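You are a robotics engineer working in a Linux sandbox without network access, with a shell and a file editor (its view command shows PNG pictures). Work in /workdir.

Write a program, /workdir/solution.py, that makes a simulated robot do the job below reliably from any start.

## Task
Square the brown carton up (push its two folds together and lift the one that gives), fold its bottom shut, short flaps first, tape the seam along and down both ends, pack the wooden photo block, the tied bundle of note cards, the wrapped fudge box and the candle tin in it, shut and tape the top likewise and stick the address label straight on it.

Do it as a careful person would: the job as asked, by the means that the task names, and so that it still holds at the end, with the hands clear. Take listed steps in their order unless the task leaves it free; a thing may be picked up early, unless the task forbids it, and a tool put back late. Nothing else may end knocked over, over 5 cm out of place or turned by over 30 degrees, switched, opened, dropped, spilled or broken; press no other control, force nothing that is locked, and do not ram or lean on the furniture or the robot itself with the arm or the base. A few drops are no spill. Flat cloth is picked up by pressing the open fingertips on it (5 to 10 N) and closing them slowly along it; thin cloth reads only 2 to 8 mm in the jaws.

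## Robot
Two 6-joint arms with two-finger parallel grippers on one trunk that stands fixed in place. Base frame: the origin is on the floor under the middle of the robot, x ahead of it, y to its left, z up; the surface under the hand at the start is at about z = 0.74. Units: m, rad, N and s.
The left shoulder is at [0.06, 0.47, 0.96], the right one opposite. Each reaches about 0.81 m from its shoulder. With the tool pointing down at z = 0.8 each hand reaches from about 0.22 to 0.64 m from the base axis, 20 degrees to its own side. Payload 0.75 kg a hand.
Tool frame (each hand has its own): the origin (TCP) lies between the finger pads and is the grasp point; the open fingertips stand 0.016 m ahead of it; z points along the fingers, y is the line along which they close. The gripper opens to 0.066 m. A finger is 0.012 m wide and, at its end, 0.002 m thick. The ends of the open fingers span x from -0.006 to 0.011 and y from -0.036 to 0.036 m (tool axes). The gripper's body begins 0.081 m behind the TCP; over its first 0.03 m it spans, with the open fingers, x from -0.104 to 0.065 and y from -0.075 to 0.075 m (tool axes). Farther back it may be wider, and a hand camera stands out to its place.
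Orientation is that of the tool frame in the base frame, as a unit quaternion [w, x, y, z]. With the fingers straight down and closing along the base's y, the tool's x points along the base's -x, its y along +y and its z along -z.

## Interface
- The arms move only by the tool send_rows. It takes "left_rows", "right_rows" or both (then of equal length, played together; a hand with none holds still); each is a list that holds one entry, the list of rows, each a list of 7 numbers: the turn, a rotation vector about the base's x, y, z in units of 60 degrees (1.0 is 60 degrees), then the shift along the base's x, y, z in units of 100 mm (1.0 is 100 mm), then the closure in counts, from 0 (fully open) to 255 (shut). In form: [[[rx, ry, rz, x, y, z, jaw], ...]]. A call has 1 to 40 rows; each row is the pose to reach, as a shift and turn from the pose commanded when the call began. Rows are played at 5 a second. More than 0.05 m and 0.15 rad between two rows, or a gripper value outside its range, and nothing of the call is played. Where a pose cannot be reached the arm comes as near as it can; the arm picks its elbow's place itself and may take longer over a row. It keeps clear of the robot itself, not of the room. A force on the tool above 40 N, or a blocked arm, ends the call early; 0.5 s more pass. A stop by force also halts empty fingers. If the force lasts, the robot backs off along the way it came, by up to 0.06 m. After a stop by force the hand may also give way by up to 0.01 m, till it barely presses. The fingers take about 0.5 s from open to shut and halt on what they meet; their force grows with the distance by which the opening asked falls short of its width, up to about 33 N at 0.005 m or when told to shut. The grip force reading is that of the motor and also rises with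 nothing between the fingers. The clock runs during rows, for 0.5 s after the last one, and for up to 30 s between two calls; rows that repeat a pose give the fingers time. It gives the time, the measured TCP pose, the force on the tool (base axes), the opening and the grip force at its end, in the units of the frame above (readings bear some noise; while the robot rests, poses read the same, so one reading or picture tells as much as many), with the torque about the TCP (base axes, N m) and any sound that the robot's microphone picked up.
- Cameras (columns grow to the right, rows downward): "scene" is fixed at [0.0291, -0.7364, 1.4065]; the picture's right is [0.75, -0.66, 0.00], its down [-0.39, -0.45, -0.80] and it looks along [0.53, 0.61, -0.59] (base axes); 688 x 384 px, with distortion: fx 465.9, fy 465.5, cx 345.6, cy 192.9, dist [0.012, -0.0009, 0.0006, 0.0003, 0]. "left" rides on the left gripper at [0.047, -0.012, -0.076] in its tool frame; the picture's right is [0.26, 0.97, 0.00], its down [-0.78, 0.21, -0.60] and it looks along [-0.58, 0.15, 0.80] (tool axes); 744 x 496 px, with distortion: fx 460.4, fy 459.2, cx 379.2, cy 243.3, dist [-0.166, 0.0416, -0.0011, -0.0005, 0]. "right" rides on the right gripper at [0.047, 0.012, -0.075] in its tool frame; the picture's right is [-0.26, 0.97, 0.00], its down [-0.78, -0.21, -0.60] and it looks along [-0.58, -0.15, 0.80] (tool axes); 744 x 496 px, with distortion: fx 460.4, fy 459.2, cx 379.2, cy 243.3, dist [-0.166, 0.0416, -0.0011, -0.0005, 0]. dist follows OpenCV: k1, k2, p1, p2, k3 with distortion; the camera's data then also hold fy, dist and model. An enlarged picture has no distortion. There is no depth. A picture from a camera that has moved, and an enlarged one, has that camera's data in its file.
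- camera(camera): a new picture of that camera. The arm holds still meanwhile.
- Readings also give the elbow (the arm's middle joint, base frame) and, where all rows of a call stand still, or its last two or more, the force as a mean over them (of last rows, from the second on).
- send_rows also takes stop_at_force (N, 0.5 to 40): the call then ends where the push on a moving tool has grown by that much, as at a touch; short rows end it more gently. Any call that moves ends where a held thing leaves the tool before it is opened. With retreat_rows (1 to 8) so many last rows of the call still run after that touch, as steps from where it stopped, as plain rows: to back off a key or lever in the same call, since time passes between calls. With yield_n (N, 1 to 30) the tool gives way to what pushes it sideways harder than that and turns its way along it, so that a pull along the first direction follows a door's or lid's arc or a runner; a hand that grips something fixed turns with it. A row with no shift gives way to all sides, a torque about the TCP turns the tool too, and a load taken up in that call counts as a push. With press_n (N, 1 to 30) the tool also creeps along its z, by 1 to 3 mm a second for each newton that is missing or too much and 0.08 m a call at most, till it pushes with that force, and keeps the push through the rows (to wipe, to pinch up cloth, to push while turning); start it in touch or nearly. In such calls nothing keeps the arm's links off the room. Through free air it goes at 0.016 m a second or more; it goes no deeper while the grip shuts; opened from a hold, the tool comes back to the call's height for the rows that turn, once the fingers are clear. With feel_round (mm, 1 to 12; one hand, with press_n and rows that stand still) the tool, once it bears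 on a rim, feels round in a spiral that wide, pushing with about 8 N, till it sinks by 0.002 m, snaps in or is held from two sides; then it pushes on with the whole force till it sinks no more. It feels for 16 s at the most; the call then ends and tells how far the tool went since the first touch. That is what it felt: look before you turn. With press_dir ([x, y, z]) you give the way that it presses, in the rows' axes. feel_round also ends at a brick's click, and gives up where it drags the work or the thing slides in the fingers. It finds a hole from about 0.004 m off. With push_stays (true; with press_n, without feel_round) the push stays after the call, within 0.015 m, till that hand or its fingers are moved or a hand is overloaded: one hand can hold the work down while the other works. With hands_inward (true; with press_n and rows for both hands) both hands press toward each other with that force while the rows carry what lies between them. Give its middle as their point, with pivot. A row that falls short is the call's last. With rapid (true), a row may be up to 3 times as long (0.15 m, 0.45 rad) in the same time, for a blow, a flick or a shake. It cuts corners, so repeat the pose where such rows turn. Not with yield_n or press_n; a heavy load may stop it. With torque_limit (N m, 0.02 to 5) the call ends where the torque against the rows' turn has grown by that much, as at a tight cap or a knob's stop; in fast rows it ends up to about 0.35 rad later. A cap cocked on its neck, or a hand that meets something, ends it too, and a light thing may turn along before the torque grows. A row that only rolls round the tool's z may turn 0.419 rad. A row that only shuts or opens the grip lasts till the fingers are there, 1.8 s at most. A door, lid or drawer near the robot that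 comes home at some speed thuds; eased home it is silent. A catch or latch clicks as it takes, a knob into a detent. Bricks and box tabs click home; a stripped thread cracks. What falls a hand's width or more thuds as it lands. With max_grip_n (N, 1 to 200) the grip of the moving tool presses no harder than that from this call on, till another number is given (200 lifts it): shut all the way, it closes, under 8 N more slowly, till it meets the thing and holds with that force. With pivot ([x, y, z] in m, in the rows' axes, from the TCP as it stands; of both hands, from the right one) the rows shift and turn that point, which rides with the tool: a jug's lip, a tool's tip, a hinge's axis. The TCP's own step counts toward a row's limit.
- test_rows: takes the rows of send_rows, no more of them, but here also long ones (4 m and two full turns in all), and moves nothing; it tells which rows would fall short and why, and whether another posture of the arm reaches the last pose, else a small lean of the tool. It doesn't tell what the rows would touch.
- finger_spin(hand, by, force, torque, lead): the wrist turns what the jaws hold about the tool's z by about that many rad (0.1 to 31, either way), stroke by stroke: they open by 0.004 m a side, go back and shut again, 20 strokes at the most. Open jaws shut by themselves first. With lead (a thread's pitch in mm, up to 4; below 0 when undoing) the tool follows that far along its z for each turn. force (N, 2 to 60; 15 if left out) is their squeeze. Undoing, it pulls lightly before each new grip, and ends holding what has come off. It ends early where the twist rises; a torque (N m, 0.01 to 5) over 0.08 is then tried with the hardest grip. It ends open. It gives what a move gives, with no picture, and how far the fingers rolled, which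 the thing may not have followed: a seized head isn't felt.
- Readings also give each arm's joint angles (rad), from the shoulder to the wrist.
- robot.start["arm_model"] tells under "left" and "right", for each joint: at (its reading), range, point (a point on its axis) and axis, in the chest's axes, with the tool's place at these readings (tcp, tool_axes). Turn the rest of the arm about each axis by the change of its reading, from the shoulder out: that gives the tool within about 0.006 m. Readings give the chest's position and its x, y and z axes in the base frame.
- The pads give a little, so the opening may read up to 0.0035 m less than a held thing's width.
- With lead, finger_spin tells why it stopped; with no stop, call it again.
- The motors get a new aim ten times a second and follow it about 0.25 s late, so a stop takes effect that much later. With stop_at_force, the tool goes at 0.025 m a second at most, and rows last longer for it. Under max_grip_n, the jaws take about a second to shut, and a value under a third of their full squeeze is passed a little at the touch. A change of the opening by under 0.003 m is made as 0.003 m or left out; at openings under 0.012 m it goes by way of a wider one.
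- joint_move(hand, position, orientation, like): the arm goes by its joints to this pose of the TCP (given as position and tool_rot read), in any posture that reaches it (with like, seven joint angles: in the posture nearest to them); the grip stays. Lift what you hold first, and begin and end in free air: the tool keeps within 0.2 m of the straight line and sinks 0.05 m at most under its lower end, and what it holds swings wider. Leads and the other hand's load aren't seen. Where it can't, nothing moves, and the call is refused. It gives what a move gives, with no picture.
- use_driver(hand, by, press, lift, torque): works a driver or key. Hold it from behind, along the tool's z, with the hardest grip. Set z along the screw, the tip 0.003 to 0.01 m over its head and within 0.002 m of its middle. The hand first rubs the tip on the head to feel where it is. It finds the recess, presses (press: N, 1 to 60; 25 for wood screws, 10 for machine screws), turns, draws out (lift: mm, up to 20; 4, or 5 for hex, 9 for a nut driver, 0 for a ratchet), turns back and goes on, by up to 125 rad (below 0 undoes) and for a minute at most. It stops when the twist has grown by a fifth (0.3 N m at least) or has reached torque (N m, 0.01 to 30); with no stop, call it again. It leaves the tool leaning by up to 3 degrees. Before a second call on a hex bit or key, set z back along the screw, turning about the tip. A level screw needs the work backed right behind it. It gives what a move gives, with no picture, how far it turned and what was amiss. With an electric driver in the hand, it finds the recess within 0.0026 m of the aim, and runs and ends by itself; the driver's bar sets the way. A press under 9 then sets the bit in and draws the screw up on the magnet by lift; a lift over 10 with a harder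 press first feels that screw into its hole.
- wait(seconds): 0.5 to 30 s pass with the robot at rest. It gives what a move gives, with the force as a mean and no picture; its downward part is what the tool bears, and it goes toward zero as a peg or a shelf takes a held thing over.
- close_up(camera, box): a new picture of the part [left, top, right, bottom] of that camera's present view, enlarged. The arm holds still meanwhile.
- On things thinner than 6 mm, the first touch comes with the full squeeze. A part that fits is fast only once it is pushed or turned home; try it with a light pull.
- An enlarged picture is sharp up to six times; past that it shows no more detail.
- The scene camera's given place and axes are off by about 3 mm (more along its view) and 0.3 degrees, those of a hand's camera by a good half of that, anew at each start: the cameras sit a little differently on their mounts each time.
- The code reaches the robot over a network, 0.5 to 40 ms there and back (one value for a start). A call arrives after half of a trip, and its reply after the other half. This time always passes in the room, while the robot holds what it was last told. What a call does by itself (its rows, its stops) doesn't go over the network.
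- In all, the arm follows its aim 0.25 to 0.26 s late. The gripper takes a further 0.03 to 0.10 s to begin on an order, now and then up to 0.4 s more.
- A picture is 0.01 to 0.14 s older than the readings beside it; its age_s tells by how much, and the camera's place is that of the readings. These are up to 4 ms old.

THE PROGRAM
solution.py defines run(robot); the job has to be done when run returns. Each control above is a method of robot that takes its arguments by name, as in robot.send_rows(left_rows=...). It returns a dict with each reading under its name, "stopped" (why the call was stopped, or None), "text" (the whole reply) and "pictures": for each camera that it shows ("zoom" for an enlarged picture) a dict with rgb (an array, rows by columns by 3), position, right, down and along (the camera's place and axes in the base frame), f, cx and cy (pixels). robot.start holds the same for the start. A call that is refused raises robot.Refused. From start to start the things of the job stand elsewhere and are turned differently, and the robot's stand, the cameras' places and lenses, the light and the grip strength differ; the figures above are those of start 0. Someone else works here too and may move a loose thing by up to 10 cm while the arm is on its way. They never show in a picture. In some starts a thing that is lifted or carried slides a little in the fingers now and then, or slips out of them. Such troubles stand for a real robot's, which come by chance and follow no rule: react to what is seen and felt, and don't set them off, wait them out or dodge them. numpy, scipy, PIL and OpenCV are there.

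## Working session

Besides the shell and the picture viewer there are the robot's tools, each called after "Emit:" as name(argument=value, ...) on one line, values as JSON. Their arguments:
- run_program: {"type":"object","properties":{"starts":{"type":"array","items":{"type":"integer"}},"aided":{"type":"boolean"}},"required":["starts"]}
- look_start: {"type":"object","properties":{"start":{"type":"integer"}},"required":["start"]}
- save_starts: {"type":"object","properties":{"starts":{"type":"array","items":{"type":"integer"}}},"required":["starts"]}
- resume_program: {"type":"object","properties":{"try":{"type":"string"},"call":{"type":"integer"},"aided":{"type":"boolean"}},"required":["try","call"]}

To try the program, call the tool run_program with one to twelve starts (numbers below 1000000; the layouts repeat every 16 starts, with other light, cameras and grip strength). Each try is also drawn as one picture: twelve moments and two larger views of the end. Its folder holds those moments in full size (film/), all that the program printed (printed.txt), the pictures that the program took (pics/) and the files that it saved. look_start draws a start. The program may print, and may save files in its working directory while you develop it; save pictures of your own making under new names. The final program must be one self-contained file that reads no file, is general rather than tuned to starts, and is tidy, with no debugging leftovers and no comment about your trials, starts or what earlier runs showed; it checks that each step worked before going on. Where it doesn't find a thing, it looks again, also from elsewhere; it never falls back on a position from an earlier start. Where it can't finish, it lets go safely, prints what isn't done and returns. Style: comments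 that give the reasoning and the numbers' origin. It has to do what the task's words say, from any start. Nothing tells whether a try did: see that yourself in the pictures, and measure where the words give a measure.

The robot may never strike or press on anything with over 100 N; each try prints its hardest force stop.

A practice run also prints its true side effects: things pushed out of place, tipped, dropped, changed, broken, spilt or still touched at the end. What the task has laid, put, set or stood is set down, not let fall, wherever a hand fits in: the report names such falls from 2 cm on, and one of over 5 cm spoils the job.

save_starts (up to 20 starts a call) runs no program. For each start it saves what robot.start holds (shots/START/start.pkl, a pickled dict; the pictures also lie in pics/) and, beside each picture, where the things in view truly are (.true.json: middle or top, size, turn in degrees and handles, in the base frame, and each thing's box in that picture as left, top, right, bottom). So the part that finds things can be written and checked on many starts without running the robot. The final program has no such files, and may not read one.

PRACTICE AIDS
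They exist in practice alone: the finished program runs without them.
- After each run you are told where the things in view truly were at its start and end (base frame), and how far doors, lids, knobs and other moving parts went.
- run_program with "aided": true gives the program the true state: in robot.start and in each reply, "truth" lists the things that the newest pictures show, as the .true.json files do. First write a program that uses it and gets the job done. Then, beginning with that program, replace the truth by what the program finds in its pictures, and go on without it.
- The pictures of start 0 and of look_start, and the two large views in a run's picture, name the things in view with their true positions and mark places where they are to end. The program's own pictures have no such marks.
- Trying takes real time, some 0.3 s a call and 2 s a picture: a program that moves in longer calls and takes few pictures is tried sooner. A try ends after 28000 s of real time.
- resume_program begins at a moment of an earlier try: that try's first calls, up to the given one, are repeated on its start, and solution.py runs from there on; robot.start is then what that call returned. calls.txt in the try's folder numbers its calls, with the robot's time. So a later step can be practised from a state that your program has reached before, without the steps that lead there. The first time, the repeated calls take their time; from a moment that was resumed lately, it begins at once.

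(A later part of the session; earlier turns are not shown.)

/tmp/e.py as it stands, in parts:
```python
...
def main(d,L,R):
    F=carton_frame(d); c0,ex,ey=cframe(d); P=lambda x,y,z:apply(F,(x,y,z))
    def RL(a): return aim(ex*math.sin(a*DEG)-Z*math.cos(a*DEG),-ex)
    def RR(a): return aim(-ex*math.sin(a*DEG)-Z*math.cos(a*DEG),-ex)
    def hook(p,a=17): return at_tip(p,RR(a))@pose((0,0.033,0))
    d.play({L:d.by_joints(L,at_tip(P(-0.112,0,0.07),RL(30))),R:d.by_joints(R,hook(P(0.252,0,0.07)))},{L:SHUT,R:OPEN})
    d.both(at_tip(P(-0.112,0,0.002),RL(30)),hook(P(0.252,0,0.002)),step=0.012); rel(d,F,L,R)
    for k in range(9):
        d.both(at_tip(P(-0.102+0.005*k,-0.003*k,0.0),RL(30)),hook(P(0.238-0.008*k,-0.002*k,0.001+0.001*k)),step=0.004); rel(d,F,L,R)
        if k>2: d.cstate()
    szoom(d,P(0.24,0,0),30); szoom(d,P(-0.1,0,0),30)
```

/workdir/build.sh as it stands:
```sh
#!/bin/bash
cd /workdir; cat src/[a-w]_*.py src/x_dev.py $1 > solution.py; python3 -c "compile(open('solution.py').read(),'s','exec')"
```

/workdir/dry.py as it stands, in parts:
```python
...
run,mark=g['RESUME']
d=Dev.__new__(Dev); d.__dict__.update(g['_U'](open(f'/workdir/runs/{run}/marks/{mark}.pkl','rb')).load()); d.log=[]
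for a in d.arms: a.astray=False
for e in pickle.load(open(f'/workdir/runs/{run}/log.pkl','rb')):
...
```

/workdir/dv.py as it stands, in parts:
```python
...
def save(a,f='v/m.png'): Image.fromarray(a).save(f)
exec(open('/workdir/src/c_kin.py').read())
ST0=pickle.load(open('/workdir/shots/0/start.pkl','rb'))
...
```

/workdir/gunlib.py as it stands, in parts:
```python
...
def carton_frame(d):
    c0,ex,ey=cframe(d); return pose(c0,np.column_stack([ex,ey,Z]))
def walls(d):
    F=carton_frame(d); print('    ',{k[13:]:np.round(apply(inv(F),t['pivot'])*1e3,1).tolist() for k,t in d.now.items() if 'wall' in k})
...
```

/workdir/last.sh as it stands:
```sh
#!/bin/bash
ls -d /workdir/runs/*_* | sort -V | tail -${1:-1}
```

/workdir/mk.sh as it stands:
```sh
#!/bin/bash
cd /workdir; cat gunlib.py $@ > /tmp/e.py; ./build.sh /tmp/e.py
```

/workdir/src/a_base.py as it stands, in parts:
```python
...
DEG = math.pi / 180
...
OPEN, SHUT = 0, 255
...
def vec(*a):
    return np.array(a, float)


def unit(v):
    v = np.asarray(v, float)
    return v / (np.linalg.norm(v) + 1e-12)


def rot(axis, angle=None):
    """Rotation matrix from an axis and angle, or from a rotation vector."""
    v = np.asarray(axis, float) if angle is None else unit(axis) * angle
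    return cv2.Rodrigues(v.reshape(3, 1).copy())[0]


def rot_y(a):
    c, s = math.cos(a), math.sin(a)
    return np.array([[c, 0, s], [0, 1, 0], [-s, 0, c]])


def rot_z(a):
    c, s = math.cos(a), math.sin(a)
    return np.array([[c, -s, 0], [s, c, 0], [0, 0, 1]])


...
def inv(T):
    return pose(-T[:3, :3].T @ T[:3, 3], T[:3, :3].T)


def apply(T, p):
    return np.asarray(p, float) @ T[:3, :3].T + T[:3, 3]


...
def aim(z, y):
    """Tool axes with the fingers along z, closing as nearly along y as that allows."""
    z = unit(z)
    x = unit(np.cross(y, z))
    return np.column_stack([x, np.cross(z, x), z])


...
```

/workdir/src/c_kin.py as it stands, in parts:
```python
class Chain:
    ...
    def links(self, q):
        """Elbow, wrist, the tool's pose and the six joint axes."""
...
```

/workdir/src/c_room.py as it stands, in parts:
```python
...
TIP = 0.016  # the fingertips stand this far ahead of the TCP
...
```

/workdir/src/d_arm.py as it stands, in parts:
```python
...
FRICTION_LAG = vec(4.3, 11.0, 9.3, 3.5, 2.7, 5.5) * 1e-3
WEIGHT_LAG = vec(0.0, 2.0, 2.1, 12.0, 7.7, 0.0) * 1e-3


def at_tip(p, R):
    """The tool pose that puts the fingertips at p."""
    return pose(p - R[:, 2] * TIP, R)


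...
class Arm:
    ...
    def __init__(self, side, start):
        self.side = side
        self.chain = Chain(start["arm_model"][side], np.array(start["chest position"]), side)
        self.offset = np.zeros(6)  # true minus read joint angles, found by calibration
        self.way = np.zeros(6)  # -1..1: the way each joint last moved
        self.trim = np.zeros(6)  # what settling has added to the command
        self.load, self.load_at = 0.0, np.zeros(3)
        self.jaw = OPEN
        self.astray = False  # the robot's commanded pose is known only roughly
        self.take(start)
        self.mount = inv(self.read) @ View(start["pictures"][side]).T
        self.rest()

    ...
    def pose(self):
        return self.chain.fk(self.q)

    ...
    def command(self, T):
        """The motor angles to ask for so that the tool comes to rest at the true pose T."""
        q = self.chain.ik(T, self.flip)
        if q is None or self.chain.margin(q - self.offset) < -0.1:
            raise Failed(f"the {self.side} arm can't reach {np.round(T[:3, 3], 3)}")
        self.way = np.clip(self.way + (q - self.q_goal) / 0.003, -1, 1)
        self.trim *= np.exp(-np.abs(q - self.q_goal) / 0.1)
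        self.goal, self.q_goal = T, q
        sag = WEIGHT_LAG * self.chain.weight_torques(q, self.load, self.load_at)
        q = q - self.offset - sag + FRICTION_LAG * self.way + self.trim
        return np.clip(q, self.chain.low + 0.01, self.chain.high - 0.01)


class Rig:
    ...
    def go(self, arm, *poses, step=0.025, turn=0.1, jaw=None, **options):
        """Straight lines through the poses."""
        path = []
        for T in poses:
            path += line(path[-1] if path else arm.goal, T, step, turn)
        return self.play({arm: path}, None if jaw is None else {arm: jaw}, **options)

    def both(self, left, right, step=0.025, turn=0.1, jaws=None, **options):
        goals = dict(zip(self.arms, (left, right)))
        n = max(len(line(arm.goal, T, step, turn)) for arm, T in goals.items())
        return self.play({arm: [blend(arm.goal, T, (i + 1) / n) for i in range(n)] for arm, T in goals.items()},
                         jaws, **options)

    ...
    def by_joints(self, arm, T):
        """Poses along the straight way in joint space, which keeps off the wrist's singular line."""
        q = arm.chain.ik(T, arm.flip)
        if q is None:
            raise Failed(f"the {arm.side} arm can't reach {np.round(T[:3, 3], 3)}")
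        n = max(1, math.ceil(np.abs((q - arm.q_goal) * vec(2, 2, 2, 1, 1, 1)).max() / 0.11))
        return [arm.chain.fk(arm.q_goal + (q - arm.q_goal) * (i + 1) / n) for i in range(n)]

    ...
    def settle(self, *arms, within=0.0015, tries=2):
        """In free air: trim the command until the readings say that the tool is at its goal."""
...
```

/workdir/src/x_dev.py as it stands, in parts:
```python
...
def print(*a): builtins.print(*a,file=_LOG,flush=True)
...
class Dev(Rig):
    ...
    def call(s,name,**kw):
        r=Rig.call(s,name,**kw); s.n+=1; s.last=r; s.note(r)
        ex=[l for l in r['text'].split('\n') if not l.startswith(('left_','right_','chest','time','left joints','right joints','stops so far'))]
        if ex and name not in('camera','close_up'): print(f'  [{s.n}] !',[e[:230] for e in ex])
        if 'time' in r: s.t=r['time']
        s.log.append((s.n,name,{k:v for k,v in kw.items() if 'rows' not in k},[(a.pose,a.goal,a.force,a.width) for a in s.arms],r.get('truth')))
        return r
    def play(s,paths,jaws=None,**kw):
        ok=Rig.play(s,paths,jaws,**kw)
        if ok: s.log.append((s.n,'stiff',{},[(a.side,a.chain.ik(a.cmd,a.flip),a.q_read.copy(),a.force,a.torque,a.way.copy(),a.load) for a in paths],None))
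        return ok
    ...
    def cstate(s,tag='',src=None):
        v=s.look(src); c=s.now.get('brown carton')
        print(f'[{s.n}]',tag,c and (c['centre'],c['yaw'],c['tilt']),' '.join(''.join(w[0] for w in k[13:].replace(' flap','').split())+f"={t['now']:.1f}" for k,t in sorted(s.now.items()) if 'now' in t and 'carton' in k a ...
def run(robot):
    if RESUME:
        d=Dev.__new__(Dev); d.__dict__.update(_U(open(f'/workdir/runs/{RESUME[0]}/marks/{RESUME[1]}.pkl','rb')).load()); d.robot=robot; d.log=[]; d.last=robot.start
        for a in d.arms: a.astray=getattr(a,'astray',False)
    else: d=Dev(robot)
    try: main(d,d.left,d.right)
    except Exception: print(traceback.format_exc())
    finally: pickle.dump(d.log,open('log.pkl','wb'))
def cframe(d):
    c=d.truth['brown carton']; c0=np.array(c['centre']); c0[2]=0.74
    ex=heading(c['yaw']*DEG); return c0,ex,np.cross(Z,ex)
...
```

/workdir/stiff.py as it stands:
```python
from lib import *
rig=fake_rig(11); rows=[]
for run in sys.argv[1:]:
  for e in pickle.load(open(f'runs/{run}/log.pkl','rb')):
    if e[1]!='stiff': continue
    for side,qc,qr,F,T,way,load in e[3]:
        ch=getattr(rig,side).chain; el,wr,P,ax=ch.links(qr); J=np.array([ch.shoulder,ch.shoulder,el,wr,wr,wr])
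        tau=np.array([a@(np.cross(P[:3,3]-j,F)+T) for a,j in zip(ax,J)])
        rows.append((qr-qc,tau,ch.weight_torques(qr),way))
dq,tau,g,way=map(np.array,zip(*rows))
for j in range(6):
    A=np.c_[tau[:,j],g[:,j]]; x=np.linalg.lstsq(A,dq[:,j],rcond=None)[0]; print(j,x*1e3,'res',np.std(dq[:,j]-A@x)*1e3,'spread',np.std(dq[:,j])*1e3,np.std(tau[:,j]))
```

```bash
cd /workdir; cat >> stiff.py <<'EOF'
if len(dq)<40:
  for a,b,c in zip(dq,tau,way): print(np.round(a*1e3,1),np.round(b,2))
EOF
python3 stiff.py $(basename $(./last.sh)) | tail -20
```

```text
[ 1.1  8.6 17.9 12.8  9.5 -2.1] [-0.77  0.93  2.11  0.27  1.39  0.08]
[ 4.9 21.7  9.8  0.8 -7.   0.4] [ 0.3   0.12 -1.3   0.29 -0.76 -0.01]
[ 0.5 10.6 16.6 -0.3  8.   0.5] [-0.71  0.05  1.45  0.07  1.12 -0.02]
[ 3.5  4.9  2.6 -1.8 -2.2  4.1] [ 0.13 -0.91 -0.69  0.12 -0.03 -0.01]
[  7.9   4.   31.8  -6.7 -11.4  10.6] [-0.35  0.26  2.03  0.21  1.44  0.  ]
[-2.4  7.2 12.4 -7.3  3.4 -0.1] [ 0.09 -0.02  1.41 -0.28  0.83 -0.08]
[16.2  7.  22.9  4.3 -1.3  1.5] [-0.22  0.34  2.45  0.31  1.74  0.03]
[-20.8  24.9   2.1 -10.8   5.2  -1.5] [-1.36  0.43 -0.26 -0.41 -0.48 -0.02]
[26.   4.4 27.   8.   0.4  2.3] [ 1.4  -0.86  1.97  0.54  1.65  0.05]
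[-37.8  28.7   5.5 -15.5  -6.6   1.3] [-2.69  0.69 -0.63 -0.81 -1.01 -0.04]
[36.5  3.5 27.3 12.7  5.1  4.3] [ 2.82 -1.16  2.98  0.9   2.34  0.05]
[-56.8  28.7   4.6 -23.   -0.3  -5.2] [-4.13  0.97  0.73 -1.42 -0.64 -0.04]
[46.8  2.4 29.7 13.7  5.2  3.5] [ 3.72 -1.45  3.36  1.07  2.65 -0.01]
[-76.1  31.2   3.5 -28.8   3.4  -7.4] [-5.62  0.88  0.04 -1.85 -1.12 -0.06]
[56.7  0.3 31.  22.8  8.7  0.4] [ 4.26 -2.17  3.48  1.2   3.01  0.05]
[-93.   33.2   6.1 -40.1   5.5  -2.8] [-6.72  1.85  1.81 -2.49 -0.6  -0.11]
[68.2 -1.4 34.3 22.7 10.3  5.6] [ 6.16 -2.96  3.77  1.61  3.34  0.12]
[-111.8   33.5   13.3  -41.2   -7.3  -11.7] [-8.46  1.58  0.75 -2.85 -1.35 -0.13]
[81.2 -0.  31.  21.9 17.7 12.9] [ 7.01 -3.28  3.71  1.81  3.41  0.14]
[-129.8   34.8   21.3  -48.7    1.3   -7.6] [-9.51  3.    4.07 -3.57 -0.15 -0.1 ]
```

```bash
cd /workdir; python3 - <<'EOF'
p='/workdir/src/c_kin.py'; s=open(p).read()
s+='''
    def push_torques(self, q, force, at):
        """Joint torques that exert `force` at the point `at` (tool axes)."""
        elbow, wrist, T, axes = self.links(q)
        joints = np.array([self.shoulder, self.shoulder, elbow, wrist, wrist, wrist])
        return (axes * np.cross(apply(T, at) - joints, force)).sum(1)
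'''
open(p,'w').write(s)
p='/workdir/src/d_arm.py'; s=open(p).read()
s=s.replace("WEIGHT_LAG = vec(0.0, 2.0, 2.1, 12.0, 7.7, 0.0) * 1e-3\n","WEIGHT_LAG = vec(0.0, 2.0, 2.1, 12.0, 7.7, 0.0) * 1e-3\nSOFTNESS = vec(13.5, 4.0, 4.5, 13.0, 6.0, 50.0) * 1e-3  # rad per N m that a joint gives under a push\n")
s=s.replace("        self.jaw = OPEN\n        self.astray","        self.push, self.push_at = np.zeros(3), vec(0, 0, TIP)  # the force that the tool is to exert, and where\n        self.jaw = OPEN\n        self.astray")
s=s.replace("        q = q - self.offset - sag + FRICTION_LAG * self.way + self.trim\n","        give = SOFTNESS * self.chain.push_torques(q, self.push, self.push_at)\n        q = q - self.offset - sag + give + FRICTION_LAG * self.way + self.trim\n")
open(p,'w').write(s)
p='/workdir/src/x_dev.py'; s=open(p).read()
s=s.replace("for a in d.arms: a.astray=getattr(a,'astray',False)","upgrade(d)")
s=s.replace("def run(robot):","""def upgrade(d):
    for a in d.arms:
        for k,v in dict(astray=False,push=np.zeros(3),push_at=vec(0,0,TIP)).items(): a.__dict__.setdefault(k,v)
def run(robot):""")
open(p,'w').write(s)
p='/workdir/dry.py'; s=open(p).read()
s=s.replace("for a in d.arms: a.astray=False","g['upgrade'](d)")
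open(p,'w').write(s)
EOF
cat > e8.py <<'EOF'
RESUME=('030_start11','dragged')
def main(d,L,R):
    F=carton_frame(d); c0,ex,ey=cframe(d); P=lambda x,y,z:apply(F,(x,y,z))
    def RL(a): return aim(ex*math.sin(a*DEG)-Z*math.cos(a*DEG),-ex)
    def RR(a): return aim(-ex*math.sin(a*DEG)-Z*math.cos(a*DEG),-ex)
    def hook(p,a=17): return at_tip(p,RR(a))@pose((0,0.033,0))
    R.push_at=vec(0,-0.033,TIP)
    def state(): print('    L',np.round(apply(inv(F),L.tip)*1e3,1),np.round(L.force@F[:3,:3],1),'R',np.round(apply(inv(F)@R.pose,R.push_at)*1e3,1),np.round(R.force@F[:3,:3],1),'dist',round(1e3*np.linalg.norm(L.tip-apply(R.pose,R.push_at)),1))
    d.play({L:d.by_joints(L,at_tip(P(-0.112,0,0.07),RL(30))),R:d.by_joints(R,hook(P(0.234,0,0.07)))},{L:SHUT,R:OPEN})
    for c in (-0.002,0.002,0.0):
        d.both(at_tip(P(-0.112,0,0.02),RL(30)),hook(P(0.234,0,0.03)),step=0.012)
        d.both(at_tip(P(-0.112,0,0.001),RL(30)),hook(P(0.234,0,0.006)),step=0.008); state(); top=apply(R.pose,R.push_at)[2]-0.74; d.cstate('flat')
        d.go(R,hook(P(0.234,0,0.016)),hook(P(0.252,0,0.016)),hook(P(0.252,0,top-0.0035+c)),step=0.008); d.settle(R,within=0.0005); state()
        d.both(at_tip(P(-0.102,0,0.001),RL(30)),hook(P(0.240,0,top-0.0035+c)),step=0.004); state()
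        for f,z in ((4,0),(8,0),(8,0.015),(12,0.015),(16,0.015),(20,0.015),(25,0.015)):
            L.push=ex*f-Z*2; R.push=-ex*f
            d.both(at_tip(P(-0.102,0,0.001),RL(30)),hook(P(0.240,0,top-0.0035+c+z)),step=0.004); print(c,f,z); state()
            if z:
                d.cstate()
                if d.now.get('brown carton left wall',{}).get('now',0)>4: break
        L.push=R.push=np.zeros(3); d.both(L.goal,hook(P(0.240,0,top-0.0035+c)),step=0.004)
        d.both(at_tip(P(-0.112,0,0.003),RL(30)),hook(P(0.252,0,0.008))); d.go(R,hook(P(0.252,0,0.035))); d.cstate('after')
EOF
./mk.sh e8.py; sed -i 's/d.look=Dev.zoom/Dev.look=Dev.zoom/' dry.py; python3 dry.py
```

```text
dry ok
```

Emit:
resume_program(try="030_start11", call=48, aided=true)

```text
start 11: the program ran to its end; ended at 118 s after 68 calls; force stops 0; side effects: parcel is still touched; parcel left is still touched; picture: runs/033_start11/film.png
truly, at the start (base frame, m): brown carton middle [0.48, -0.063, 0.742], turned -69.0 degrees; wooden photo block middle [0.357, 0.183, 0.752], turned -88.0 degrees; brown carton inside top [0.441, -0.078, 0.813], turned -69.0 degrees; tied bundle of note cards middle [0.498, 0.123, 0.75], turned -100.0 degrees; wrapped fudge box middle [0.344, 0.267, 0.757], turned 54.0 degrees; candle tin middle [0.491, 0.306, 0.757], turned -110.0 degrees; address label middle [0.602, 0.214, 0.815], turned -98.0 degrees; brown carton left bottom flap middle [0.395, -0.064, 0.748], turned to 0.0 degrees (shut 90.0, open 0.0); brown carton front bottom flap middle [0.402, -0.093, 0.742], turned to 0.0 degrees (shut 90.0, open 0.0); brown carton left wall middle [0.469, -0.035, 0.748], turned to 2.0 degrees (shut 90.0, open 0.0); label feeder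 middle [0.628, 0.21, 0.777], turned -98.0 degrees; brown carton back bottom flap middle [0.452, -0.224, 0.751], turned to 0.0 degrees (shut 90.0, open 0.0); brown carton back wall middle [0.53, -0.194, 0.751], turned to 178.0 degrees (shut 90.0, open 0.0); brown carton left top flap middle [0.544, -0.007, 0.748], turned to 0.0 degrees (shut 90.0, open 0.0); brown carton front top flap middle [0.559, -0.034, 0.742], turned to 0.0 degrees (shut 90.0, open 0.0)
truly, at the end (base frame, m): wooden photo block middle [0.357, 0.183, 0.752], turned -88.0 degrees; brown carton inside top [0.399, -0.121, 0.814], turned -89.0 degrees; tied bundle of note cards middle [0.498, 0.123, 0.75], turned -100.0 degrees; wrapped fudge box middle [0.344, 0.267, 0.757], turned 54.0 degrees; candle tin middle [0.491, 0.306, 0.757], turned -110.0 degrees; address label middle [0.602, 0.214, 0.815], turned -98.0 degrees; brown carton left wall middle [0.44, -0.09, 0.748], turned to 2.0 degrees (shut 90.0, open 0.0); brown carton right wall middle [0.444, -0.291, 0.744], turned to 2.0 degrees (shut 90.0, open 0.0); brown carton back wall middle [0.443, -0.26, 0.751], turned to 178.0 degrees (shut 90.0, open 0.0); brown carton left bottom flap middle [0.36, -0.092, 0.748], turned to 0.0 degrees (shut 90.0, open 0.0); brown carton left top flap middle [0.52, -0.089, 0.748], turned to 0.0 degrees (shut 90.0, open 0.0); brown carton right top flap middle [0.524, -0.289, 0.744], turned to 0.4 degrees (shut 90.0, open 0.0); brown carton back bottom flap middle [0.36, -0.262, 0.751], turned to 0.0 degrees (shut 90.0, open 0.0); brown carton front bottom flap middle [0.357, -0.122, 0.742], turned to 0.2 degrees (shut 90.0, open 0.0); brown carton front top flap middle [0.525, -0.119, 0.742], turned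 to 0.4 degrees (shut 90.0, open 0.0); brown carton back top flap middle [0.527, -0.259, 0.75], turned to -0.0 degrees (shut 90.0, open 0.0)
truly, parts that move: brown carton left bottom flap turns from 90 (shut) to 0 (open) degrees: 0 at the start, 0 to 0 on the way, 0 at the end; brown carton front bottom flap turns from 90 (shut) to 0 (open) degrees: 0 at the start, 0 to 0.2 on the way, 0.2 at the end; brown carton left wall turns from 90 (shut) to 0 (open) degrees: 2 at the start, 2 to 2 on the way, 2 at the end; brown carton back bottom flap turns from 90 (shut) to 0 (open) degrees: 0 at the start, 0 to 0 on the way, 0 at the end; brown carton back wall turns from 90 (shut) to 0 (open) degrees: 178 at the start, 178 to 178 on the way, 178 at the end; brown carton left top flap turns from 90 (shut) to 0 (open) degrees: 0 at the start, 0 to 0 on the way, 0 at the end; brown carton front top flap turns from 90 (shut) to 0 (open) degrees: 0 at the start, 0 to 0.4 on the way, 0.4 at the end; brown carton back top flap turns from 90 (shut) to 0 (open) degrees: -0 at the start, -0 to -0 on the way, -0 at the end
```

```bash
cd /workdir; cat $(./last.sh)/out.txt | tr '\n' '~' | sed 's/~    L/ L/g; s/~\[[0-9]*\]  /  /g' | tr '~' '\n' | cut -c1-200
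```

```text
    L [-110.3   -0.8    2.8] [-4.4 -4.6  2.2] R [234.8  -0.3   7.7] [ 1.3 -0.8  9. ] dist 345.2
[52] flat None bw=178.0 lw=2.0 L [-109.     0.6    3.1] [-0.6 -1.3  2. ] R [252.8  -0.    1.4] [ 0.5 -4.2  1.1] dist 361.9 L [-103.4    1.1    1.9] [-6.2 -5.7  2.5] R [240.2   0.7   2.2] [ 0.4 -3.1  2
-0.002 4 0 L [-101.3   -0.8    1.5] [-9.2 -3.7  3.7] R [238.1   1.2   2.4] [ 6.1 -4.6  0.4] dist 339.5
-0.002 8 0 L [-101.2   -1.3    1.4] [-13.3  -5.6   4.1] R [238.2   2.    2.5] [7.2 0.4 0.4] dist 339.4
-0.002 8 0.015 L [-101.1   -1.2    1.5] [-13.3  -4.8   3.3] R [237.6   1.6  18. ] [ 6.2  1.1 -3. ] dist 339.1  None bw=178.0 lw=2.0
-0.002 12 0.015 L [-100.3   -0.9    1.5] [-8.8  3.1  1.4] R [238.    2.   18.7] [11.5 -2.4 -2.8] dist 338.8  None bw=178.0 lw=2.0
-0.002 16 0.015 L [-100.2   -1.     1.6] [-16.   -0.    3.3] R [237.9   2.2  19. ] [16.7 -1.1 -1.7] dist 338.6  None bw=178.0 lw=2.0
-0.002 20 0.015 L [-100.2   -1.     1.7] [-21.1   0.3   2.9] R [237.9   3.2  19.3] [20.5  0.8 -1.4] dist 338.6  None bw=178.0 lw=2.0
-0.002 25 0.015 L [-100.5   -1.7    1.7] [-24.4  -1.4   2.2] R [237.2   2.9  19.4] [23.1 -1.  -2.5] dist 338.2  None bw=178.0 lw=2.0
[72] after None bw=178.0 lw=2.0 L [-111.8   -0.6    2.4] [-5.4 -6.4  1.3] R [233.8   2.7   6.5] [0.  0.2 0.9] dist 345.6
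[75] flat None bw=178.0 lw=2.0 L [-110.9    0.7    2.2] [-2.5 -3.8  1.8] R [252.1  -0.4   4.4] [ 0.6 -3.8  1.9] dist 363.0 L [-101.9    0.8    2. ] [-6.9 -5.8  2.3] R [240.9   1.4   5.1] [ 1.1 -2.4  1
0.002 4 0 L [-101.2   -1.     1.7] [-8.5 -3.5  1.9] R [238.2   0.9   5.3] [ 4.3 -2.5  2.5] dist 339.4
0.002 8 0 L [-101.2   -1.2    1.8] [-7.8  1.4  0.8] R [238.1   1.6   5.4] [ 7.9 -2.7  1.4] dist 339.3
0.002 8 0.015 L [-100.4   -1.5    1.9] [-8.3 -0.5  0.3] R [238.3   0.9  20.2] [ 7.9  0.3 -3.8] dist 339.2  None bw=178.0 lw=2.0
0.002 12 0.015 L [-100.7   -2.1    1.9] [-15.2  -2.7   1.4] R [237.9   1.   20.7] [11.3  2.1 -2.6] dist 339.2  None bw=178.0 lw=2.0
0.002 16 0.015 L [-100.7   -2.3    1.9] [-17.1  -1.    2.7] R [238.    1.2  20.8] [15.3  1.3 -1.8] dist 339.2  None bw=178.0 lw=2.0
0.002 20 0.015 L [-100.6   -2.3    1.8] [-25.1  -5.1   4.1] R [238.    1.4  20.9] [20.   2.5 -3.2] dist 339.2  None bw=178.0 lw=2.0
0.002 25 0.015 L [-100.6   -2.5    2. ] [-31.4  -6.4   3.9] R [238.1   1.   21.1] [25.6 -0.6 -1.3] dist 339.2  None bw=178.0 lw=2.0
[95] after None bw=178.0 lw=2.0 L [-110.9   -0.6    2.2] [-3.8 -4.9  1.4] R [233.2   1.    5.9] [ 1.1 -0.8  1.3] dist 344.2
[98] flat None bw=178.0 lw=2.0 L [-110.6    0.2    2.4] [-2.9 -3.9  2.4] R [252.4   0.2   2.7] [-0.6  0.4  1.2] dist 362.9 L [-103.     1.2    1.5] [-7.3 -5.1  2.3] R [240.2   1.3   2.6] [ 2.3 -4.3  2
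0.0 4 0 L [-101.3   -0.5    1.5] [-8.7 -4.2  5.6] R [237.4   1.2   2.5] [ 3.2 -3.4  1. ] dist 338.7
0.0 8 0 L [-101.2   -0.6    1.6] [-10.5  -3.6   4.5] R [237.2   2.5   2.5] [ 7.7 -0.4  2.7] dist 338.4
0.0 8 0.015 L [-100.9   -0.6    1.6] [-10.8  -1.6   3.4] R [237.2   0.   16.9] [ 6.7  0.2 -3.7] dist 338.4  None bw=178.0 lw=2.0
0.0 12 0.015 L [-100.6   -1.1    1.7] [-18.3  -5.5   3.7] R [237.2   1.1  18.5] [10.7 -0.2 -2.5] dist 338.3  None bw=178.0 lw=2.0
0.0 16 0.015 L [-100.3   -1.1    1.8] [-20.   -2.8   2.7] R [237.6   1.2  18.7] [14.2  2.  -3.6] dist 338.3  None bw=178.0 lw=2.0
0.0 20 0.015 L [-100.2   -1.1    1.8] [-23.1  -3.    2.7] R [237.8   2.5  19.4] [19.2  2.8 -2.7] dist 338.4  None bw=178.0 lw=2.0
0.0 25 0.015 L [-100.1   -1.1    1.9] [-25.8  -0.3   2.4] R [237.8   2.7  19.5] [23.9 -0.  -2.2] dist 338.4  None bw=178.0 lw=2.0
[116] after None bw=178.0 lw=2.0
```

```bash
cd /workdir; python3 - <<'EOF'
s=open('e8.py').read()
a=s.index("    d.play({L:d.by_joints")
s=s[:a]+'''    d.play({L:d.by_joints(L,at_tip(P(-0.112,0,0.07),RL(30))),R:d.by_joints(R,hook(P(0.252,0,0.07)))},{L:SHUT,R:OPEN})
    d.both(at_tip(P(-0.112,0,-0.002),RL(30)),hook(P(0.252,0,-0.004)),step=0.008); state(); zero=apply(R.pose,R.push_at)[2]-0.74
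    for h in (0.0065,0.0100,0.0082):
        d.both(at_tip(P(-0.112,0,0.001),RL(30)),hook(P(0.252,0,0.016)),step=0.008)
        d.go(R,hook(P(0.252,0,zero+h)),step=0.008); d.settle(R,within=0.0005); state()
        d.both(at_tip(P(-0.102,0,0.001),RL(30)),hook(P(0.238,0,zero+h)),step=0.004); state()
        for f,z in ((5,0),(8,0.015),(12,0.015),(16,0.015),(20,0.015),(25,0.015)):
            L.push=ex*f-Z*2; R.push=-ex*f
            d.both(at_tip(P(-0.102,0,0.001),RL(30)),hook(P(0.238,0,zero+h+z)),step=0.004); print(h,f,z); state()
            if z:
                d.cstate()
                if d.now.get('brown carton left wall',{}).get('now',0)>4: break
        d.both(L.goal,hook(P(0.238,0,zero+h)),step=0.004)
        L.push=R.push=np.zeros(3); d.both(L.goal,R.goal)
        d.both(at_tip(P(-0.112,0,0.003),RL(30)),hook(P(0.252,0,0.008))); d.cstate('after')
'''
open('e8.py','w').write(s)
EOF
./mk.sh e8.py; python3 dry.py
```

```text
dry ok
```

Emit:
resume_program(try="030_start11", call=48, aided=true)

```text
start 11: the program ran to its end; ended at 106 s after 50 calls; force stops 0; side effects: parcel is still touched; parcel left is still touched; picture: runs/034_start11/film.png
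truly, at the start (base frame, m): brown carton middle [0.48, -0.063, 0.742], turned -69.0 degrees; wooden photo block middle [0.357, 0.183, 0.752], turned -88.0 degrees; brown carton inside top [0.441, -0.078, 0.813], turned -69.0 degrees; tied bundle of note cards middle [0.498, 0.123, 0.75], turned -100.0 degrees; wrapped fudge box middle [0.344, 0.267, 0.757], turned 54.0 degrees; candle tin middle [0.491, 0.306, 0.757], turned -110.0 degrees; address label middle [0.602, 0.214, 0.815], turned -98.0 degrees; brown carton left bottom flap middle [0.395, -0.064, 0.748], turned to 0.0 degrees (shut 90.0, open 0.0); brown carton front bottom flap middle [0.402, -0.093, 0.742], turned to 0.0 degrees (shut 90.0, open 0.0); brown carton left wall middle [0.469, -0.035, 0.748], turned to 2.0 degrees (shut 90.0, open 0.0); label feeder middle [0.628, 0.21, 0.777], turned -98.0 degrees; brown carton back bottom flap middle [0.452, -0.224, 0.751], turned to 0.0 degrees (shut 90.0, open 0.0); brown carton back wall middle [0.53, -0.194, 0.751], turned to 178.0 degrees (shut 90.0, open 0.0); brown carton left top flap middle [0.544, -0.007, 0.748], turned to 0.0 degrees (shut 90.0, open 0.0); brown carton front top flap middle [0.559, -0.034, 0.742], turned to 0.0 degrees (shut 90.0, open 0.0)
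truly, at the end (base frame, m): wooden photo block middle [0.357, 0.183, 0.752], turned -88.0 degrees; brown carton inside top [0.4, -0.121, 0.814], turned -89.0 degrees; tied bundle of note cards middle [0.498, 0.123, 0.75], turned -100.0 degrees; wrapped fudge box middle [0.344, 0.267, 0.757], turned 54.0 degrees; candle tin middle [0.491, 0.306, 0.757], turned -110.0 degrees; address label middle [0.602, 0.214, 0.815], turned -98.0 degrees; brown carton right wall middle [0.445, -0.29, 0.744], turned to 2.0 degrees (shut 90.0, open 0.0); brown carton left wall middle [0.441, -0.09, 0.748], turned to 2.0 degrees (shut 90.0, open 0.0); brown carton back wall middle [0.444, -0.26, 0.751], turned to 178.0 degrees (shut 90.0, open 0.0); brown carton right top flap middle [0.525, -0.289, 0.744], turned to 0.0 degrees (shut 90.0, open 0.0); brown carton left bottom flap middle [0.361, -0.091, 0.748], turned to 0.0 degrees (shut 90.0, open 0.0); brown carton left top flap middle [0.521, -0.089, 0.748], turned to 0.0 degrees (shut 90.0, open 0.0); brown carton back bottom flap middle [0.36, -0.261, 0.751], turned to 0.0 degrees (shut 90.0, open 0.0); brown carton back top flap middle [0.528, -0.259, 0.751], turned to -0.0 degrees (shut 90.0, open 0.0); brown carton front bottom flap middle [0.358, -0.121, 0.742], turned to 0.2 degrees (shut 90.0, open 0.0); brown carton front top flap middle [0.526, -0.119, 0.742], turned to 0.1 degrees (shut 90.0, open 0.0)
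truly, parts that move: brown carton left bottom flap turns from 90 (shut) to 0 (open) degrees: 0 at the start, 0 to 0 on the way, 0 at the end; brown carton front bottom flap turns from 90 (shut) to 0 (open) degrees: 0 at the start, 0 to 0.2 on the way, 0.2 at the end; brown carton left wall turns from 90 (shut) to 0 (open) degrees: 2 at the start, 2 to 9.8 on the way, 2 at the end; brown carton back bottom flap turns from 90 (shut) to 0 (open) degrees: 0 at the start, 0 to 0 on the way, 0 at the end; brown carton back wall turns from 90 (shut) to 0 (open) degrees: 178 at the start, 170.2 to 178 on the way, 178 at the end; brown carton left top flap turns from 90 (shut) to 0 (open) degrees: 0 at the start, 0 to 0 on the way, 0 at the end; brown carton front top flap turns from 90 (shut) to 0 (open) degrees: 0 at the start, 0 to 0.1 on the way, 0.1 at the end; brown carton back top flap turns from 90 (shut) to 0 (open) degrees: -0 at the start, -0 to -0 on the way, -0 at the end
```

```bash
cd /workdir; cat $(./last.sh)/out.txt | tr '\n' '~' | sed 's/~    L/ L/g; s/~\[[0-9]*\]  /  /g' | tr '~' '\n' | cut -c1-280
```

```text
    L [-110.1   -1.1    1.4] [-6.3 -5.9  4. ] R [252.9  -2.6   0.3] [ 1.6 -5.5 16.4] dist 362.9 L [-109.7   -1.5    2.2] [ 2.1  2.3 -3.3] R [252.2   0.3   6.5] [ 0.1  0.8 -2.3] dist 361.9 L [-103.5    1.2    1.8] [-5.4 -5.1  2.3] R [238.3   2.    8. ] [-0.1 -2.8  1.8] dist 341.9
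0.0065 5 0 L [-102.8    0.4    1.5] [-9.6 -2.1  1.7] R [237.5   2.6   8.3] [ 6.6 -4.7  1. ] dist 340.4
0.0065 8 0.015 L [-102.6    0.4    1.6] [-15.   -5.1   3.9] R [236.8   0.4  21.5] [ 7.3 -0.  -3. ] dist 340.0  None bw=178.0 lw=2.0
0.0065 12 0.015 L [-102.1    0.2    1.6] [-11.1   0.2   1.1] R [236.6   0.6  22.6] [11.9  1.  -3. ] dist 339.3  None bw=173.6 lw=6.4
[64] after None bw=178.0 lw=2.0 L [-111.8   -1.1    1.6] [1.8 1.9 0.9] R [252.8   0.2   9.7] [ 1.1 -3.8  2.5] dist 364.6 L [-102.5    0.4    2.2] [-5.4 -5.6  2.3] R [237.9   1.9  10.5] [ 1.8 -4.5  1.6] dist 340.5
0.01 5 0 L [-102.4   -0.3    1.5] [-12.6  -5.4   5. ] R [237.6   3.   10.3] [ 6.3 -4.6  2.4] dist 340.1
0.01 8 0.015 L [-102.3   -0.4    1.6] [-14.3  -5.6   3.2] R [237.    1.3  24.8] [ 7.9 -0.1 -3. ] dist 340.1  None bw=178.0 lw=2.0
0.01 12 0.015 L [-101.9   -0.2    1.6] [-19.3  -3.8   5.4] R [236.9   3.2  27.4] [12.4  1.6 -1.9] dist 339.8  None bw=178.0 lw=2.0
0.01 16 0.015 L [-101.6   -0.5    1.5] [-20.5  -5.1   4.1] R [237.1   3.3  27.5] [16.   0.5 -2. ] dist 339.8  None bw=178.0 lw=2.0
0.01 20 0.015 L [-101.5   -0.6    1.6] [-25.6  -2.5   3.9] R [236.1   5.3  29.3] [19.8  1.9 -0.4] dist 338.8  None bw=170.2 lw=9.8
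[82] after None bw=178.0 lw=2.0 L [-109.9   -1.3    1.5] [2.2 1.1 1.2] R [251.7  -0.1   7.3] [ 0.1 -3.2  1.6] dist 361.7 L [-103.8    1.5    1.5] [-6.1 -5.8  2.1] R [238.8   2.3   8.1] [ 0.4 -2.3  1. ] dist 342.7
0.0082 5 0 L [-101.6   -0.3    1.5] [-10.9  -4.3   4. ] R [237.4   2.1   8. ] [ 5.3 -4.8  0.8] dist 339.1
0.0082 8 0.015 L [-101.3   -0.4    1.6] [-13.4  -5.1   3.8] R [237.2   1.2  21.9] [ 7.5 -0.5 -2.1] dist 339.1  None bw=178.0 lw=2.0
0.0082 12 0.015 L [-101.3   -0.4    1.6] [-14.1  -2.3   3.6] R [236.9   3.   24.9] [11.9  2.3 -2.7] dist 339.0  None bw=178.0 lw=2.0
0.0082 16 0.015 L [-101.2   -0.4    1.7] [-18.7  -2.6   4.4] R [236.1   3.   25.3] [15.3  0.4 -2.1] dist 338.1  None bw=170.9 lw=9.1
[98] after None bw=178.0 lw=2.0
```

```bash
cd /workdir; python3 - <<'EOF'
s=open('e8.py').read()
a=s.index("    for h in (0.0065")
s=s[:a]+'''    h=0.0078
    d.both(at_tip(P(-0.112,0,0.001),RL(30)),hook(P(0.252,0,0.016)),step=0.008)
    d.go(R,hook(P(0.252,0,zero+h)),step=0.008); d.settle(R,within=0.0005); state()
    d.both(at_tip(P(-0.102,0,0.001),RL(30)),hook(P(0.238,0,zero+h)),step=0.004); state()
    L.push=ex*22-Z*2; R.push=-ex*22; d.both(L.goal,R.goal); state()
    x0=(L.tip-c0)@ex+0.1015
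    B=lambda th,r=0.138:P(x0+0.1+r*math.cos(th*DEG),0,0.0035+r*math.sin(th*DEG))
    th0=2
    for th,f in ((10,22),(20,14),(35,10),(55,10),(75,12),(76,12),(95,12),(118,10)):
        ths=np.linspace(th0,th,max(1,(th-th0)//3)+1)[1:]; m=(th+th0)/2*DEG; th0=th
        R.push=-(ex*math.cos(m)+Z*math.sin(m))*f; L.push=ex*f*math.cos(m)-Z*2
        if th==76:
            L.push=np.zeros(3); d.go(L,at_tip(P(-0.125,0,0.03),RL(30)),at_tip(P(-0.2,0,0.16),RL(30))); state(); d.cstate('left away'); continue
        d.play({R:[hook(B(t)) for t in ths],**({L:[L.goal]} if th<76 else {})}); state(); d.cstate(th)
    walls(d); d.mark('pushed')
    d.play({R:[hook(B(t)) for t in np.arange(115,94,-3)]}); R.push=np.zeros(3); state(); d.cstate('back')
    d.play({R:[hook(B(95,0.145)),hook(B(88,0.15)),hook(B(80,0.16)),hook(B(75,0.2))]}); d.cstate('free')
    d.call('wait',seconds=15); d.cstate('15 s')
    d.mark('squared')
'''
open('e8.py','w').write(s)
EOF
./mk.sh e8.py; python3 dry.py
```

```text
dry ok
```

Emit:
resume_program(try="030_start11", call=48, aided=true)

```text
start 11: the program ran to its end; ended at 109 s after 30 calls; force stops 0; side effects: none; picture: runs/035_start11/film.png
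truly, at the start (base frame, m): brown carton middle [0.48, -0.063, 0.742], turned -69.0 degrees; wooden photo block middle [0.357, 0.183, 0.752], turned -88.0 degrees; brown carton inside top [0.441, -0.078, 0.813], turned -69.0 degrees; tied bundle of note cards middle [0.498, 0.123, 0.75], turned -100.0 degrees; wrapped fudge box middle [0.344, 0.267, 0.757], turned 54.0 degrees; candle tin middle [0.491, 0.306, 0.757], turned -110.0 degrees; address label middle [0.602, 0.214, 0.815], turned -98.0 degrees; brown carton left bottom flap middle [0.395, -0.064, 0.748], turned to 0.0 degrees (shut 90.0, open 0.0); brown carton front bottom flap middle [0.402, -0.093, 0.742], turned to 0.0 degrees (shut 90.0, open 0.0); brown carton left wall middle [0.469, -0.035, 0.748], turned to 2.0 degrees (shut 90.0, open 0.0); label feeder middle [0.628, 0.21, 0.777], turned -98.0 degrees; brown carton back bottom flap middle [0.452, -0.224, 0.751], turned to 0.0 degrees (shut 90.0, open 0.0); brown carton back wall middle [0.53, -0.194, 0.751], turned to 178.0 degrees (shut 90.0, open 0.0); brown carton left top flap middle [0.544, -0.007, 0.748], turned to 0.0 degrees (shut 90.0, open 0.0); brown carton front top flap middle [0.559, -0.034, 0.742], turned to 0.0 degrees (shut 90.0, open 0.0)
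truly, at the end (base frame, m): wooden photo block middle [0.357, 0.183, 0.752], turned -88.0 degrees; brown carton inside top [0.397, -0.046, 0.813], turned -90.0 degrees; tied bundle of note cards middle [0.498, 0.123, 0.75], turned -100.0 degrees; wrapped fudge box middle [0.344, 0.267, 0.757], turned 54.0 degrees; candle tin middle [0.491, 0.306, 0.757], turned -110.0 degrees; address label middle [0.602, 0.214, 0.815], turned -98.0 degrees; brown carton left wall middle [0.44, -0.009, 0.774], turned to 23.8 degrees (shut 90.0, open 0.0); brown carton left bottom flap middle [0.36, -0.009, 0.774], turned to 0.0 degrees (shut 90.0, open 0.0); brown carton back wall middle [0.438, -0.174, 0.802], turned to 156.2 degrees (shut 90.0, open 0.0); brown carton left top flap middle [0.519, -0.01, 0.774], turned to 0.0 degrees (shut 90.0, open 0.0); brown carton back top flap middle [0.522, -0.175, 0.802], turned to -0.0 degrees (shut 90.0, open 0.0); brown carton right wall middle [0.438, -0.211, 0.77], turned to 23.8 degrees (shut 90.0, open 0.0); brown carton back bottom flap middle [0.355, -0.173, 0.802], turned to 0.0 degrees (shut 90.0, open 0.0); brown carton right top flap middle [0.518, -0.211, 0.77], turned to 0.0 degrees (shut 90.0, open 0.0); brown carton front bottom flap middle [0.355, -0.045, 0.742], turned to 0.0 degrees (shut 90.0, open 0.0); brown carton front top flap middle [0.523, -0.047, 0.742], turned to 0.0 degrees (shut 90.0, open 0.0)
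truly, parts that move: brown carton left bottom flap turns from 90 (shut) to 0 (open) degrees: 0 at the start, 0 to 0 on the way, 0 at the end; brown carton front bottom flap turns from 90 (shut) to 0 (open) degrees: 0 at the start, 0 to 0.1 on the way, 0 at the end; brown carton left wall turns from 90 (shut) to 0 (open) degrees: 2 at the start, 2 to 75 on the way, 23.8 at the end; brown carton back bottom flap turns from 90 (shut) to 0 (open) degrees: 0 at the start, 0 to 0 on the way, 0 at the end; brown carton back wall turns from 90 (shut) to 0 (open) degrees: 178 at the start, 105 to 178 on the way, 156.2 at the end; brown carton left top flap turns from 90 (shut) to 0 (open) degrees: 0 at the start, 0 to 0 on the way, 0 at the end; brown carton front top flap turns from 90 (shut) to 0 (open) degrees: 0 at the start, 0 to 0.1 on the way, 0 at the end; brown carton back top flap turns from 90 (shut) to 0 (open) degrees: -0 at the start, -0 to -0 on the way, -0 at the end
```

```bash
cd /workdir; cat $(./last.sh)/out.txt | cut -c1-200
```

```text
    L [-109.6   -1.     1.4] [-5.6 -5.8  3.3] R [253.7  -1.3   0.4] [ 1.6 -4.7 15.9] dist 363.3
    L [-108.7   -1.5    2.7] [ 2.4  3.8 -2.2] R [252.3  -0.6   7. ] [ 1.1 -0.9 -2.3] dist 361.0
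    L [-103.6    1.     1.8] [-6.6 -5.5  2.8] R [237.5   0.9   8.8] [ 0.2 -3.5  0.8] dist 341.1
    L [-102.4   -0.2    2.2] [-25.1  -4.1   2.7] R [237.2   2.5   8.9] [20.7 -2.9  2.1] dist 339.7
    L [-101.9   -0.7    2.2] [-27.2  -6.1   4.1] R [235.1  -0.3  25.7] [21.9 -0.8 -1.7] dist 337.8
[58] 10 None bw=170.9 lw=9.1
    L [-101.7   -1.     1.8] [-16.   -0.7   4.6] R [230.1  -0.7  48.1] [13.  -0.4 -1.3] dist 335.0
[60] 20 None bw=161.4 lw=18.6
    L [-101.4   -0.7    1.5] [-7.8  1.6  1.1] R [214.8  -0.6  81.8] [10.5 -1.1  0.4] dist 326.2
[62] 35 None bw=146.0 lw=34.0
    L [-101.4   -0.6    1.3] [-6.1  2.3  2.6] R [181.2  -0.5 117.4] [ 9.5 -2.5  5.2] dist 305.5
[64] 55 None bw=125.4 lw=54.7
    L [-101.4   -0.3    1.2] [-7.  -0.2  4.4] R [137.6   0.3 138.1] [ 8.1 -5.9 15. ] dist 275.4
[66] 75 None bw=105.0 lw=75.0 rw=75.0
    L [-200.6   -1.4  157.9] [4.8 4.6 0. ] R [125.3  -7.2 128.8] [ 1.8 -1.9  0.3] dist 327.2
[68] left away None bw=156.2 lw=23.8 rw=23.8
    L [-201.3   -2.   157.6] [ 4.1  5.3 -0.4] R [ 89.7  -7.3 127. ] [ 4.  -5.1  0. ] dist 292.7
[70] 95 None bw=156.2 lw=23.8 rw=23.8
    L [-201.6   -2.1  157.7] [ 3.6  5.  -0.9] R [ 46.3   0.1 111.4] [ 3.9 -4.5 -0.1] dist 252.2
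[72] 118 None bw=156.2 lw=23.8 rw=23.8
     {'back wall': [145.9, -7.5, 60.0], 'right wall': [17.9, -4.3, 3.0], 'left wall': [-54.1, -3.1, 60.0]}
== mark pushed call 72
    L [-201.8   -2.   157.8] [ 3.3  4.5 -1. ] R [ 92.5  -1.9 125.8] [-2.9  5.9 -0.8] dist 296.0
[74] back None bw=156.2 lw=23.8 rw=23.8
[76] free None bw=156.2 lw=23.8 rw=23.8
[78] 15 s None bw=156.2 lw=23.8 rw=23.8
== mark squared call 78
```

```bash
cd /workdir; python3 - <<'EOF'
s=open('e8.py').read()
s=s.replace("P=lambda x,y,z:apply(F,(x,y,z))","P=lambda x,y,z:apply(F,(x,y-0.02,z))")
a=s.index("    for th,f in")
s=s[:a]+'''    for th,f in ((10,22),(20,14),(35,8),(55,3)):
        ths=np.linspace(th0,th,max(1,(th-th0)//3)+1)[1:]; m=(th+th0)/2*DEG; th0=th
        R.push=-(ex*math.cos(m)+Z*math.sin(m))*f; L.push=ex*f*math.cos(m)-Z*2
        d.play({R:[hook(B(t)) for t in ths],L:[L.goal]}); state()
    d.cstate('open'); d.mark('open')
    L.push=R.push=np.zeros(3)
    pA,pC=L.tip,apply(R.pose,R.push_at); e1=unit(pC-pA); slope=math.asin(e1[2]); span=lambda th:math.sqrt(0.2**2+0.14**2+2*0.2*0.14*math.cos(th*DEG))
    extra=np.linalg.norm(pC-pA)-span(55); print('extra',extra)
    def hold(s):
        th,mx,my,mz,yaw,sl,roll,bl,br=s
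        M=rot_z(yaw*DEG)@rot_y(-sl*DEG)@rot(X,-roll*DEG); e1,e2,e3=M.T; h=(span(th)+extra)/2; m=vec(mx,my,mz)
        def tool(z): return np.column_stack([-e2,np.cross(z,-e2),z])
        return at_tip(m-e1*h,tool(e1*math.cos(bl*DEG)-e3*math.sin(bl*DEG))),at_tip(m+e1*h,tool(-e1*math.cos(br*DEG)-e3*math.sin(br*DEG)))@pose((0,0.033,0))
    s0=vec(55,*(pA+pC)/2,math.atan2(e1[1],e1[0])/DEG,slope/DEG,0,60+slope/DEG,73-slope/DEG)
    for s1,n in (((65,0.42,-0.12,0.74+0.10,-90,0,0,50,45),12),((65,0.42,-0.12,0.74+0.19,-90,0,20,15,15),12),((65,0.42,-0.12,0.74+0.19,-90,0,90,0,0),16),((70,0.42,-0.12,0.74+0.138,-80,0,90,0,0),10),((100,0.42,-0.12,0.74+0.138,-75,0,90,0,0),10),((135,0.42,-0.12,0.74+0.138,-70,0,90,0,0),12)):
        s1=vec(*s1); PP=[hold(s0+(s1-s0)*(k+1)/n) for k in range(n)]; s0=s1
        d.play({L:[p[0] for p in PP],R:[p[1] for p in PP]}); state(); d.cstate(s1[0])
    d.mark('bent')
    for th in (110,90,70,50):
        s1=s0.copy(); s1[0]=th; PP=[hold(s0+(s1-s0)*(k+1)/6) for k in range(6)]; s0=s1
        d.play({L:[p[0] for p in PP],R:[p[1] for p in PP]}); d.cstate(th)
    d.mark('standing')
'''
open('e9.py','w').write(s)
EOF
./mk.sh e9.py; python3 dry.py
```

```text
dry ok
```

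Emit:
resume_program(try="030_start11", call=48, aided=true)

```text
start 11: the program ran to its end; ended at 107 s after 33 calls; force stops 0; side effects: gift block is still touched; picture: runs/036_start11/film.png
truly, at the start (base frame, m): brown carton middle [0.48, -0.063, 0.742], turned -69.0 degrees; wooden photo block middle [0.357, 0.183, 0.752], turned -88.0 degrees; brown carton inside top [0.441, -0.078, 0.813], turned -69.0 degrees; tied bundle of note cards middle [0.498, 0.123, 0.75], turned -100.0 degrees; wrapped fudge box middle [0.344, 0.267, 0.757], turned 54.0 degrees; candle tin middle [0.491, 0.306, 0.757], turned -110.0 degrees; address label middle [0.602, 0.214, 0.815], turned -98.0 degrees; brown carton left bottom flap middle [0.395, -0.064, 0.748], turned to 0.0 degrees (shut 90.0, open 0.0); brown carton front bottom flap middle [0.402, -0.093, 0.742], turned to 0.0 degrees (shut 90.0, open 0.0); brown carton left wall middle [0.469, -0.035, 0.748], turned to 2.0 degrees (shut 90.0, open 0.0); label feeder middle [0.628, 0.21, 0.777], turned -98.0 degrees; brown carton back bottom flap middle [0.452, -0.224, 0.751], turned to 0.0 degrees (shut 90.0, open 0.0); brown carton back wall middle [0.53, -0.194, 0.751], turned to 178.0 degrees (shut 90.0, open 0.0); brown carton left top flap middle [0.544, -0.007, 0.748], turned to 0.0 degrees (shut 90.0, open 0.0); brown carton front top flap middle [0.559, -0.034, 0.742], turned to 0.0 degrees (shut 90.0, open 0.0)
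truly, at the end (base frame, m): brown carton middle [0.349, -0.1, 0.859], turned -104.0 degrees; wooden photo block middle [0.358, 0.184, 0.752], turned -89.0 degrees; brown carton inside top [0.419, -0.117, 0.901], turned -104.0 degrees; tied bundle of note cards middle [0.498, 0.123, 0.75], turned -100.0 degrees; wrapped fudge box middle [0.344, 0.267, 0.757], turned 54.0 degrees; candle tin middle [0.491, 0.306, 0.757], turned -110.0 degrees; address label middle [0.602, 0.214, 0.815], turned -98.0 degrees; brown carton left wall middle [0.442, -0.024, 0.859], turned to 85.3 degrees (shut 90.0, open 0.0); brown carton left bottom flap middle [0.442, -0.024, 0.939], turned to 0.0 degrees (shut 90.0, open 0.0); brown carton right wall middle [0.393, -0.221, 0.859], turned to 85.3 degrees (shut 90.0, open 0.0); brown carton back wall middle [0.486, -0.145, 0.859], turned to 94.7 degrees (shut 90.0, open 0.0); brown carton right bottom flap middle [0.393, -0.221, 0.939], turned to 0.0 degrees (shut 90.0, open 0.0); brown carton left top flap middle [0.442, -0.024, 0.779], turned to 0.0 degrees (shut 90.0, open 0.0); brown carton back bottom flap middle [0.486, -0.145, 0.943], turned to 0.0 degrees (shut 90.0, open 0.0); brown carton front bottom flap middle [0.349, -0.1, 0.943], turned to 0.1 degrees (shut 90.0, open 0.0); brown carton right top flap middle [0.393, -0.221, 0.779], turned to -0.0 degrees (shut 90.0, open 0.0)
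truly, parts that move: brown carton left bottom flap turns from 90 (shut) to 0 (open) degrees: 0 at the start, 0 to 0 on the way, 0 at the end; brown carton front bottom flap turns from 90 (shut) to 0 (open) degrees: 0 at the start, 0 to 0.1 on the way, 0.1 at the end; brown carton left wall turns from 90 (shut) to 0 (open) degrees: 2 at the start, 2 to 131.5 on the way, 85.3 at the end; brown carton back bottom flap turns from 90 (shut) to 0 (open) degrees: 0 at the start, 0 to 0 on the way, 0 at the end; brown carton back wall turns from 90 (shut) to 0 (open) degrees: 178 at the start, 48.5 to 178 on the way, 94.7 at the end; brown carton left top flap turns from 90 (shut) to 0 (open) degrees: 0 at the start, 0 to 0 on the way, 0 at the end; brown carton front top flap turns from 90 (shut) to 0 (open) degrees: 0 at the start, 0 to 0.1 on the way, 0.1 at the end; brown carton back top flap turns from 90 (shut) to 0 (open) degrees: -0 at the start, -0 to 0.5 on the way, 0.5 at the end
```

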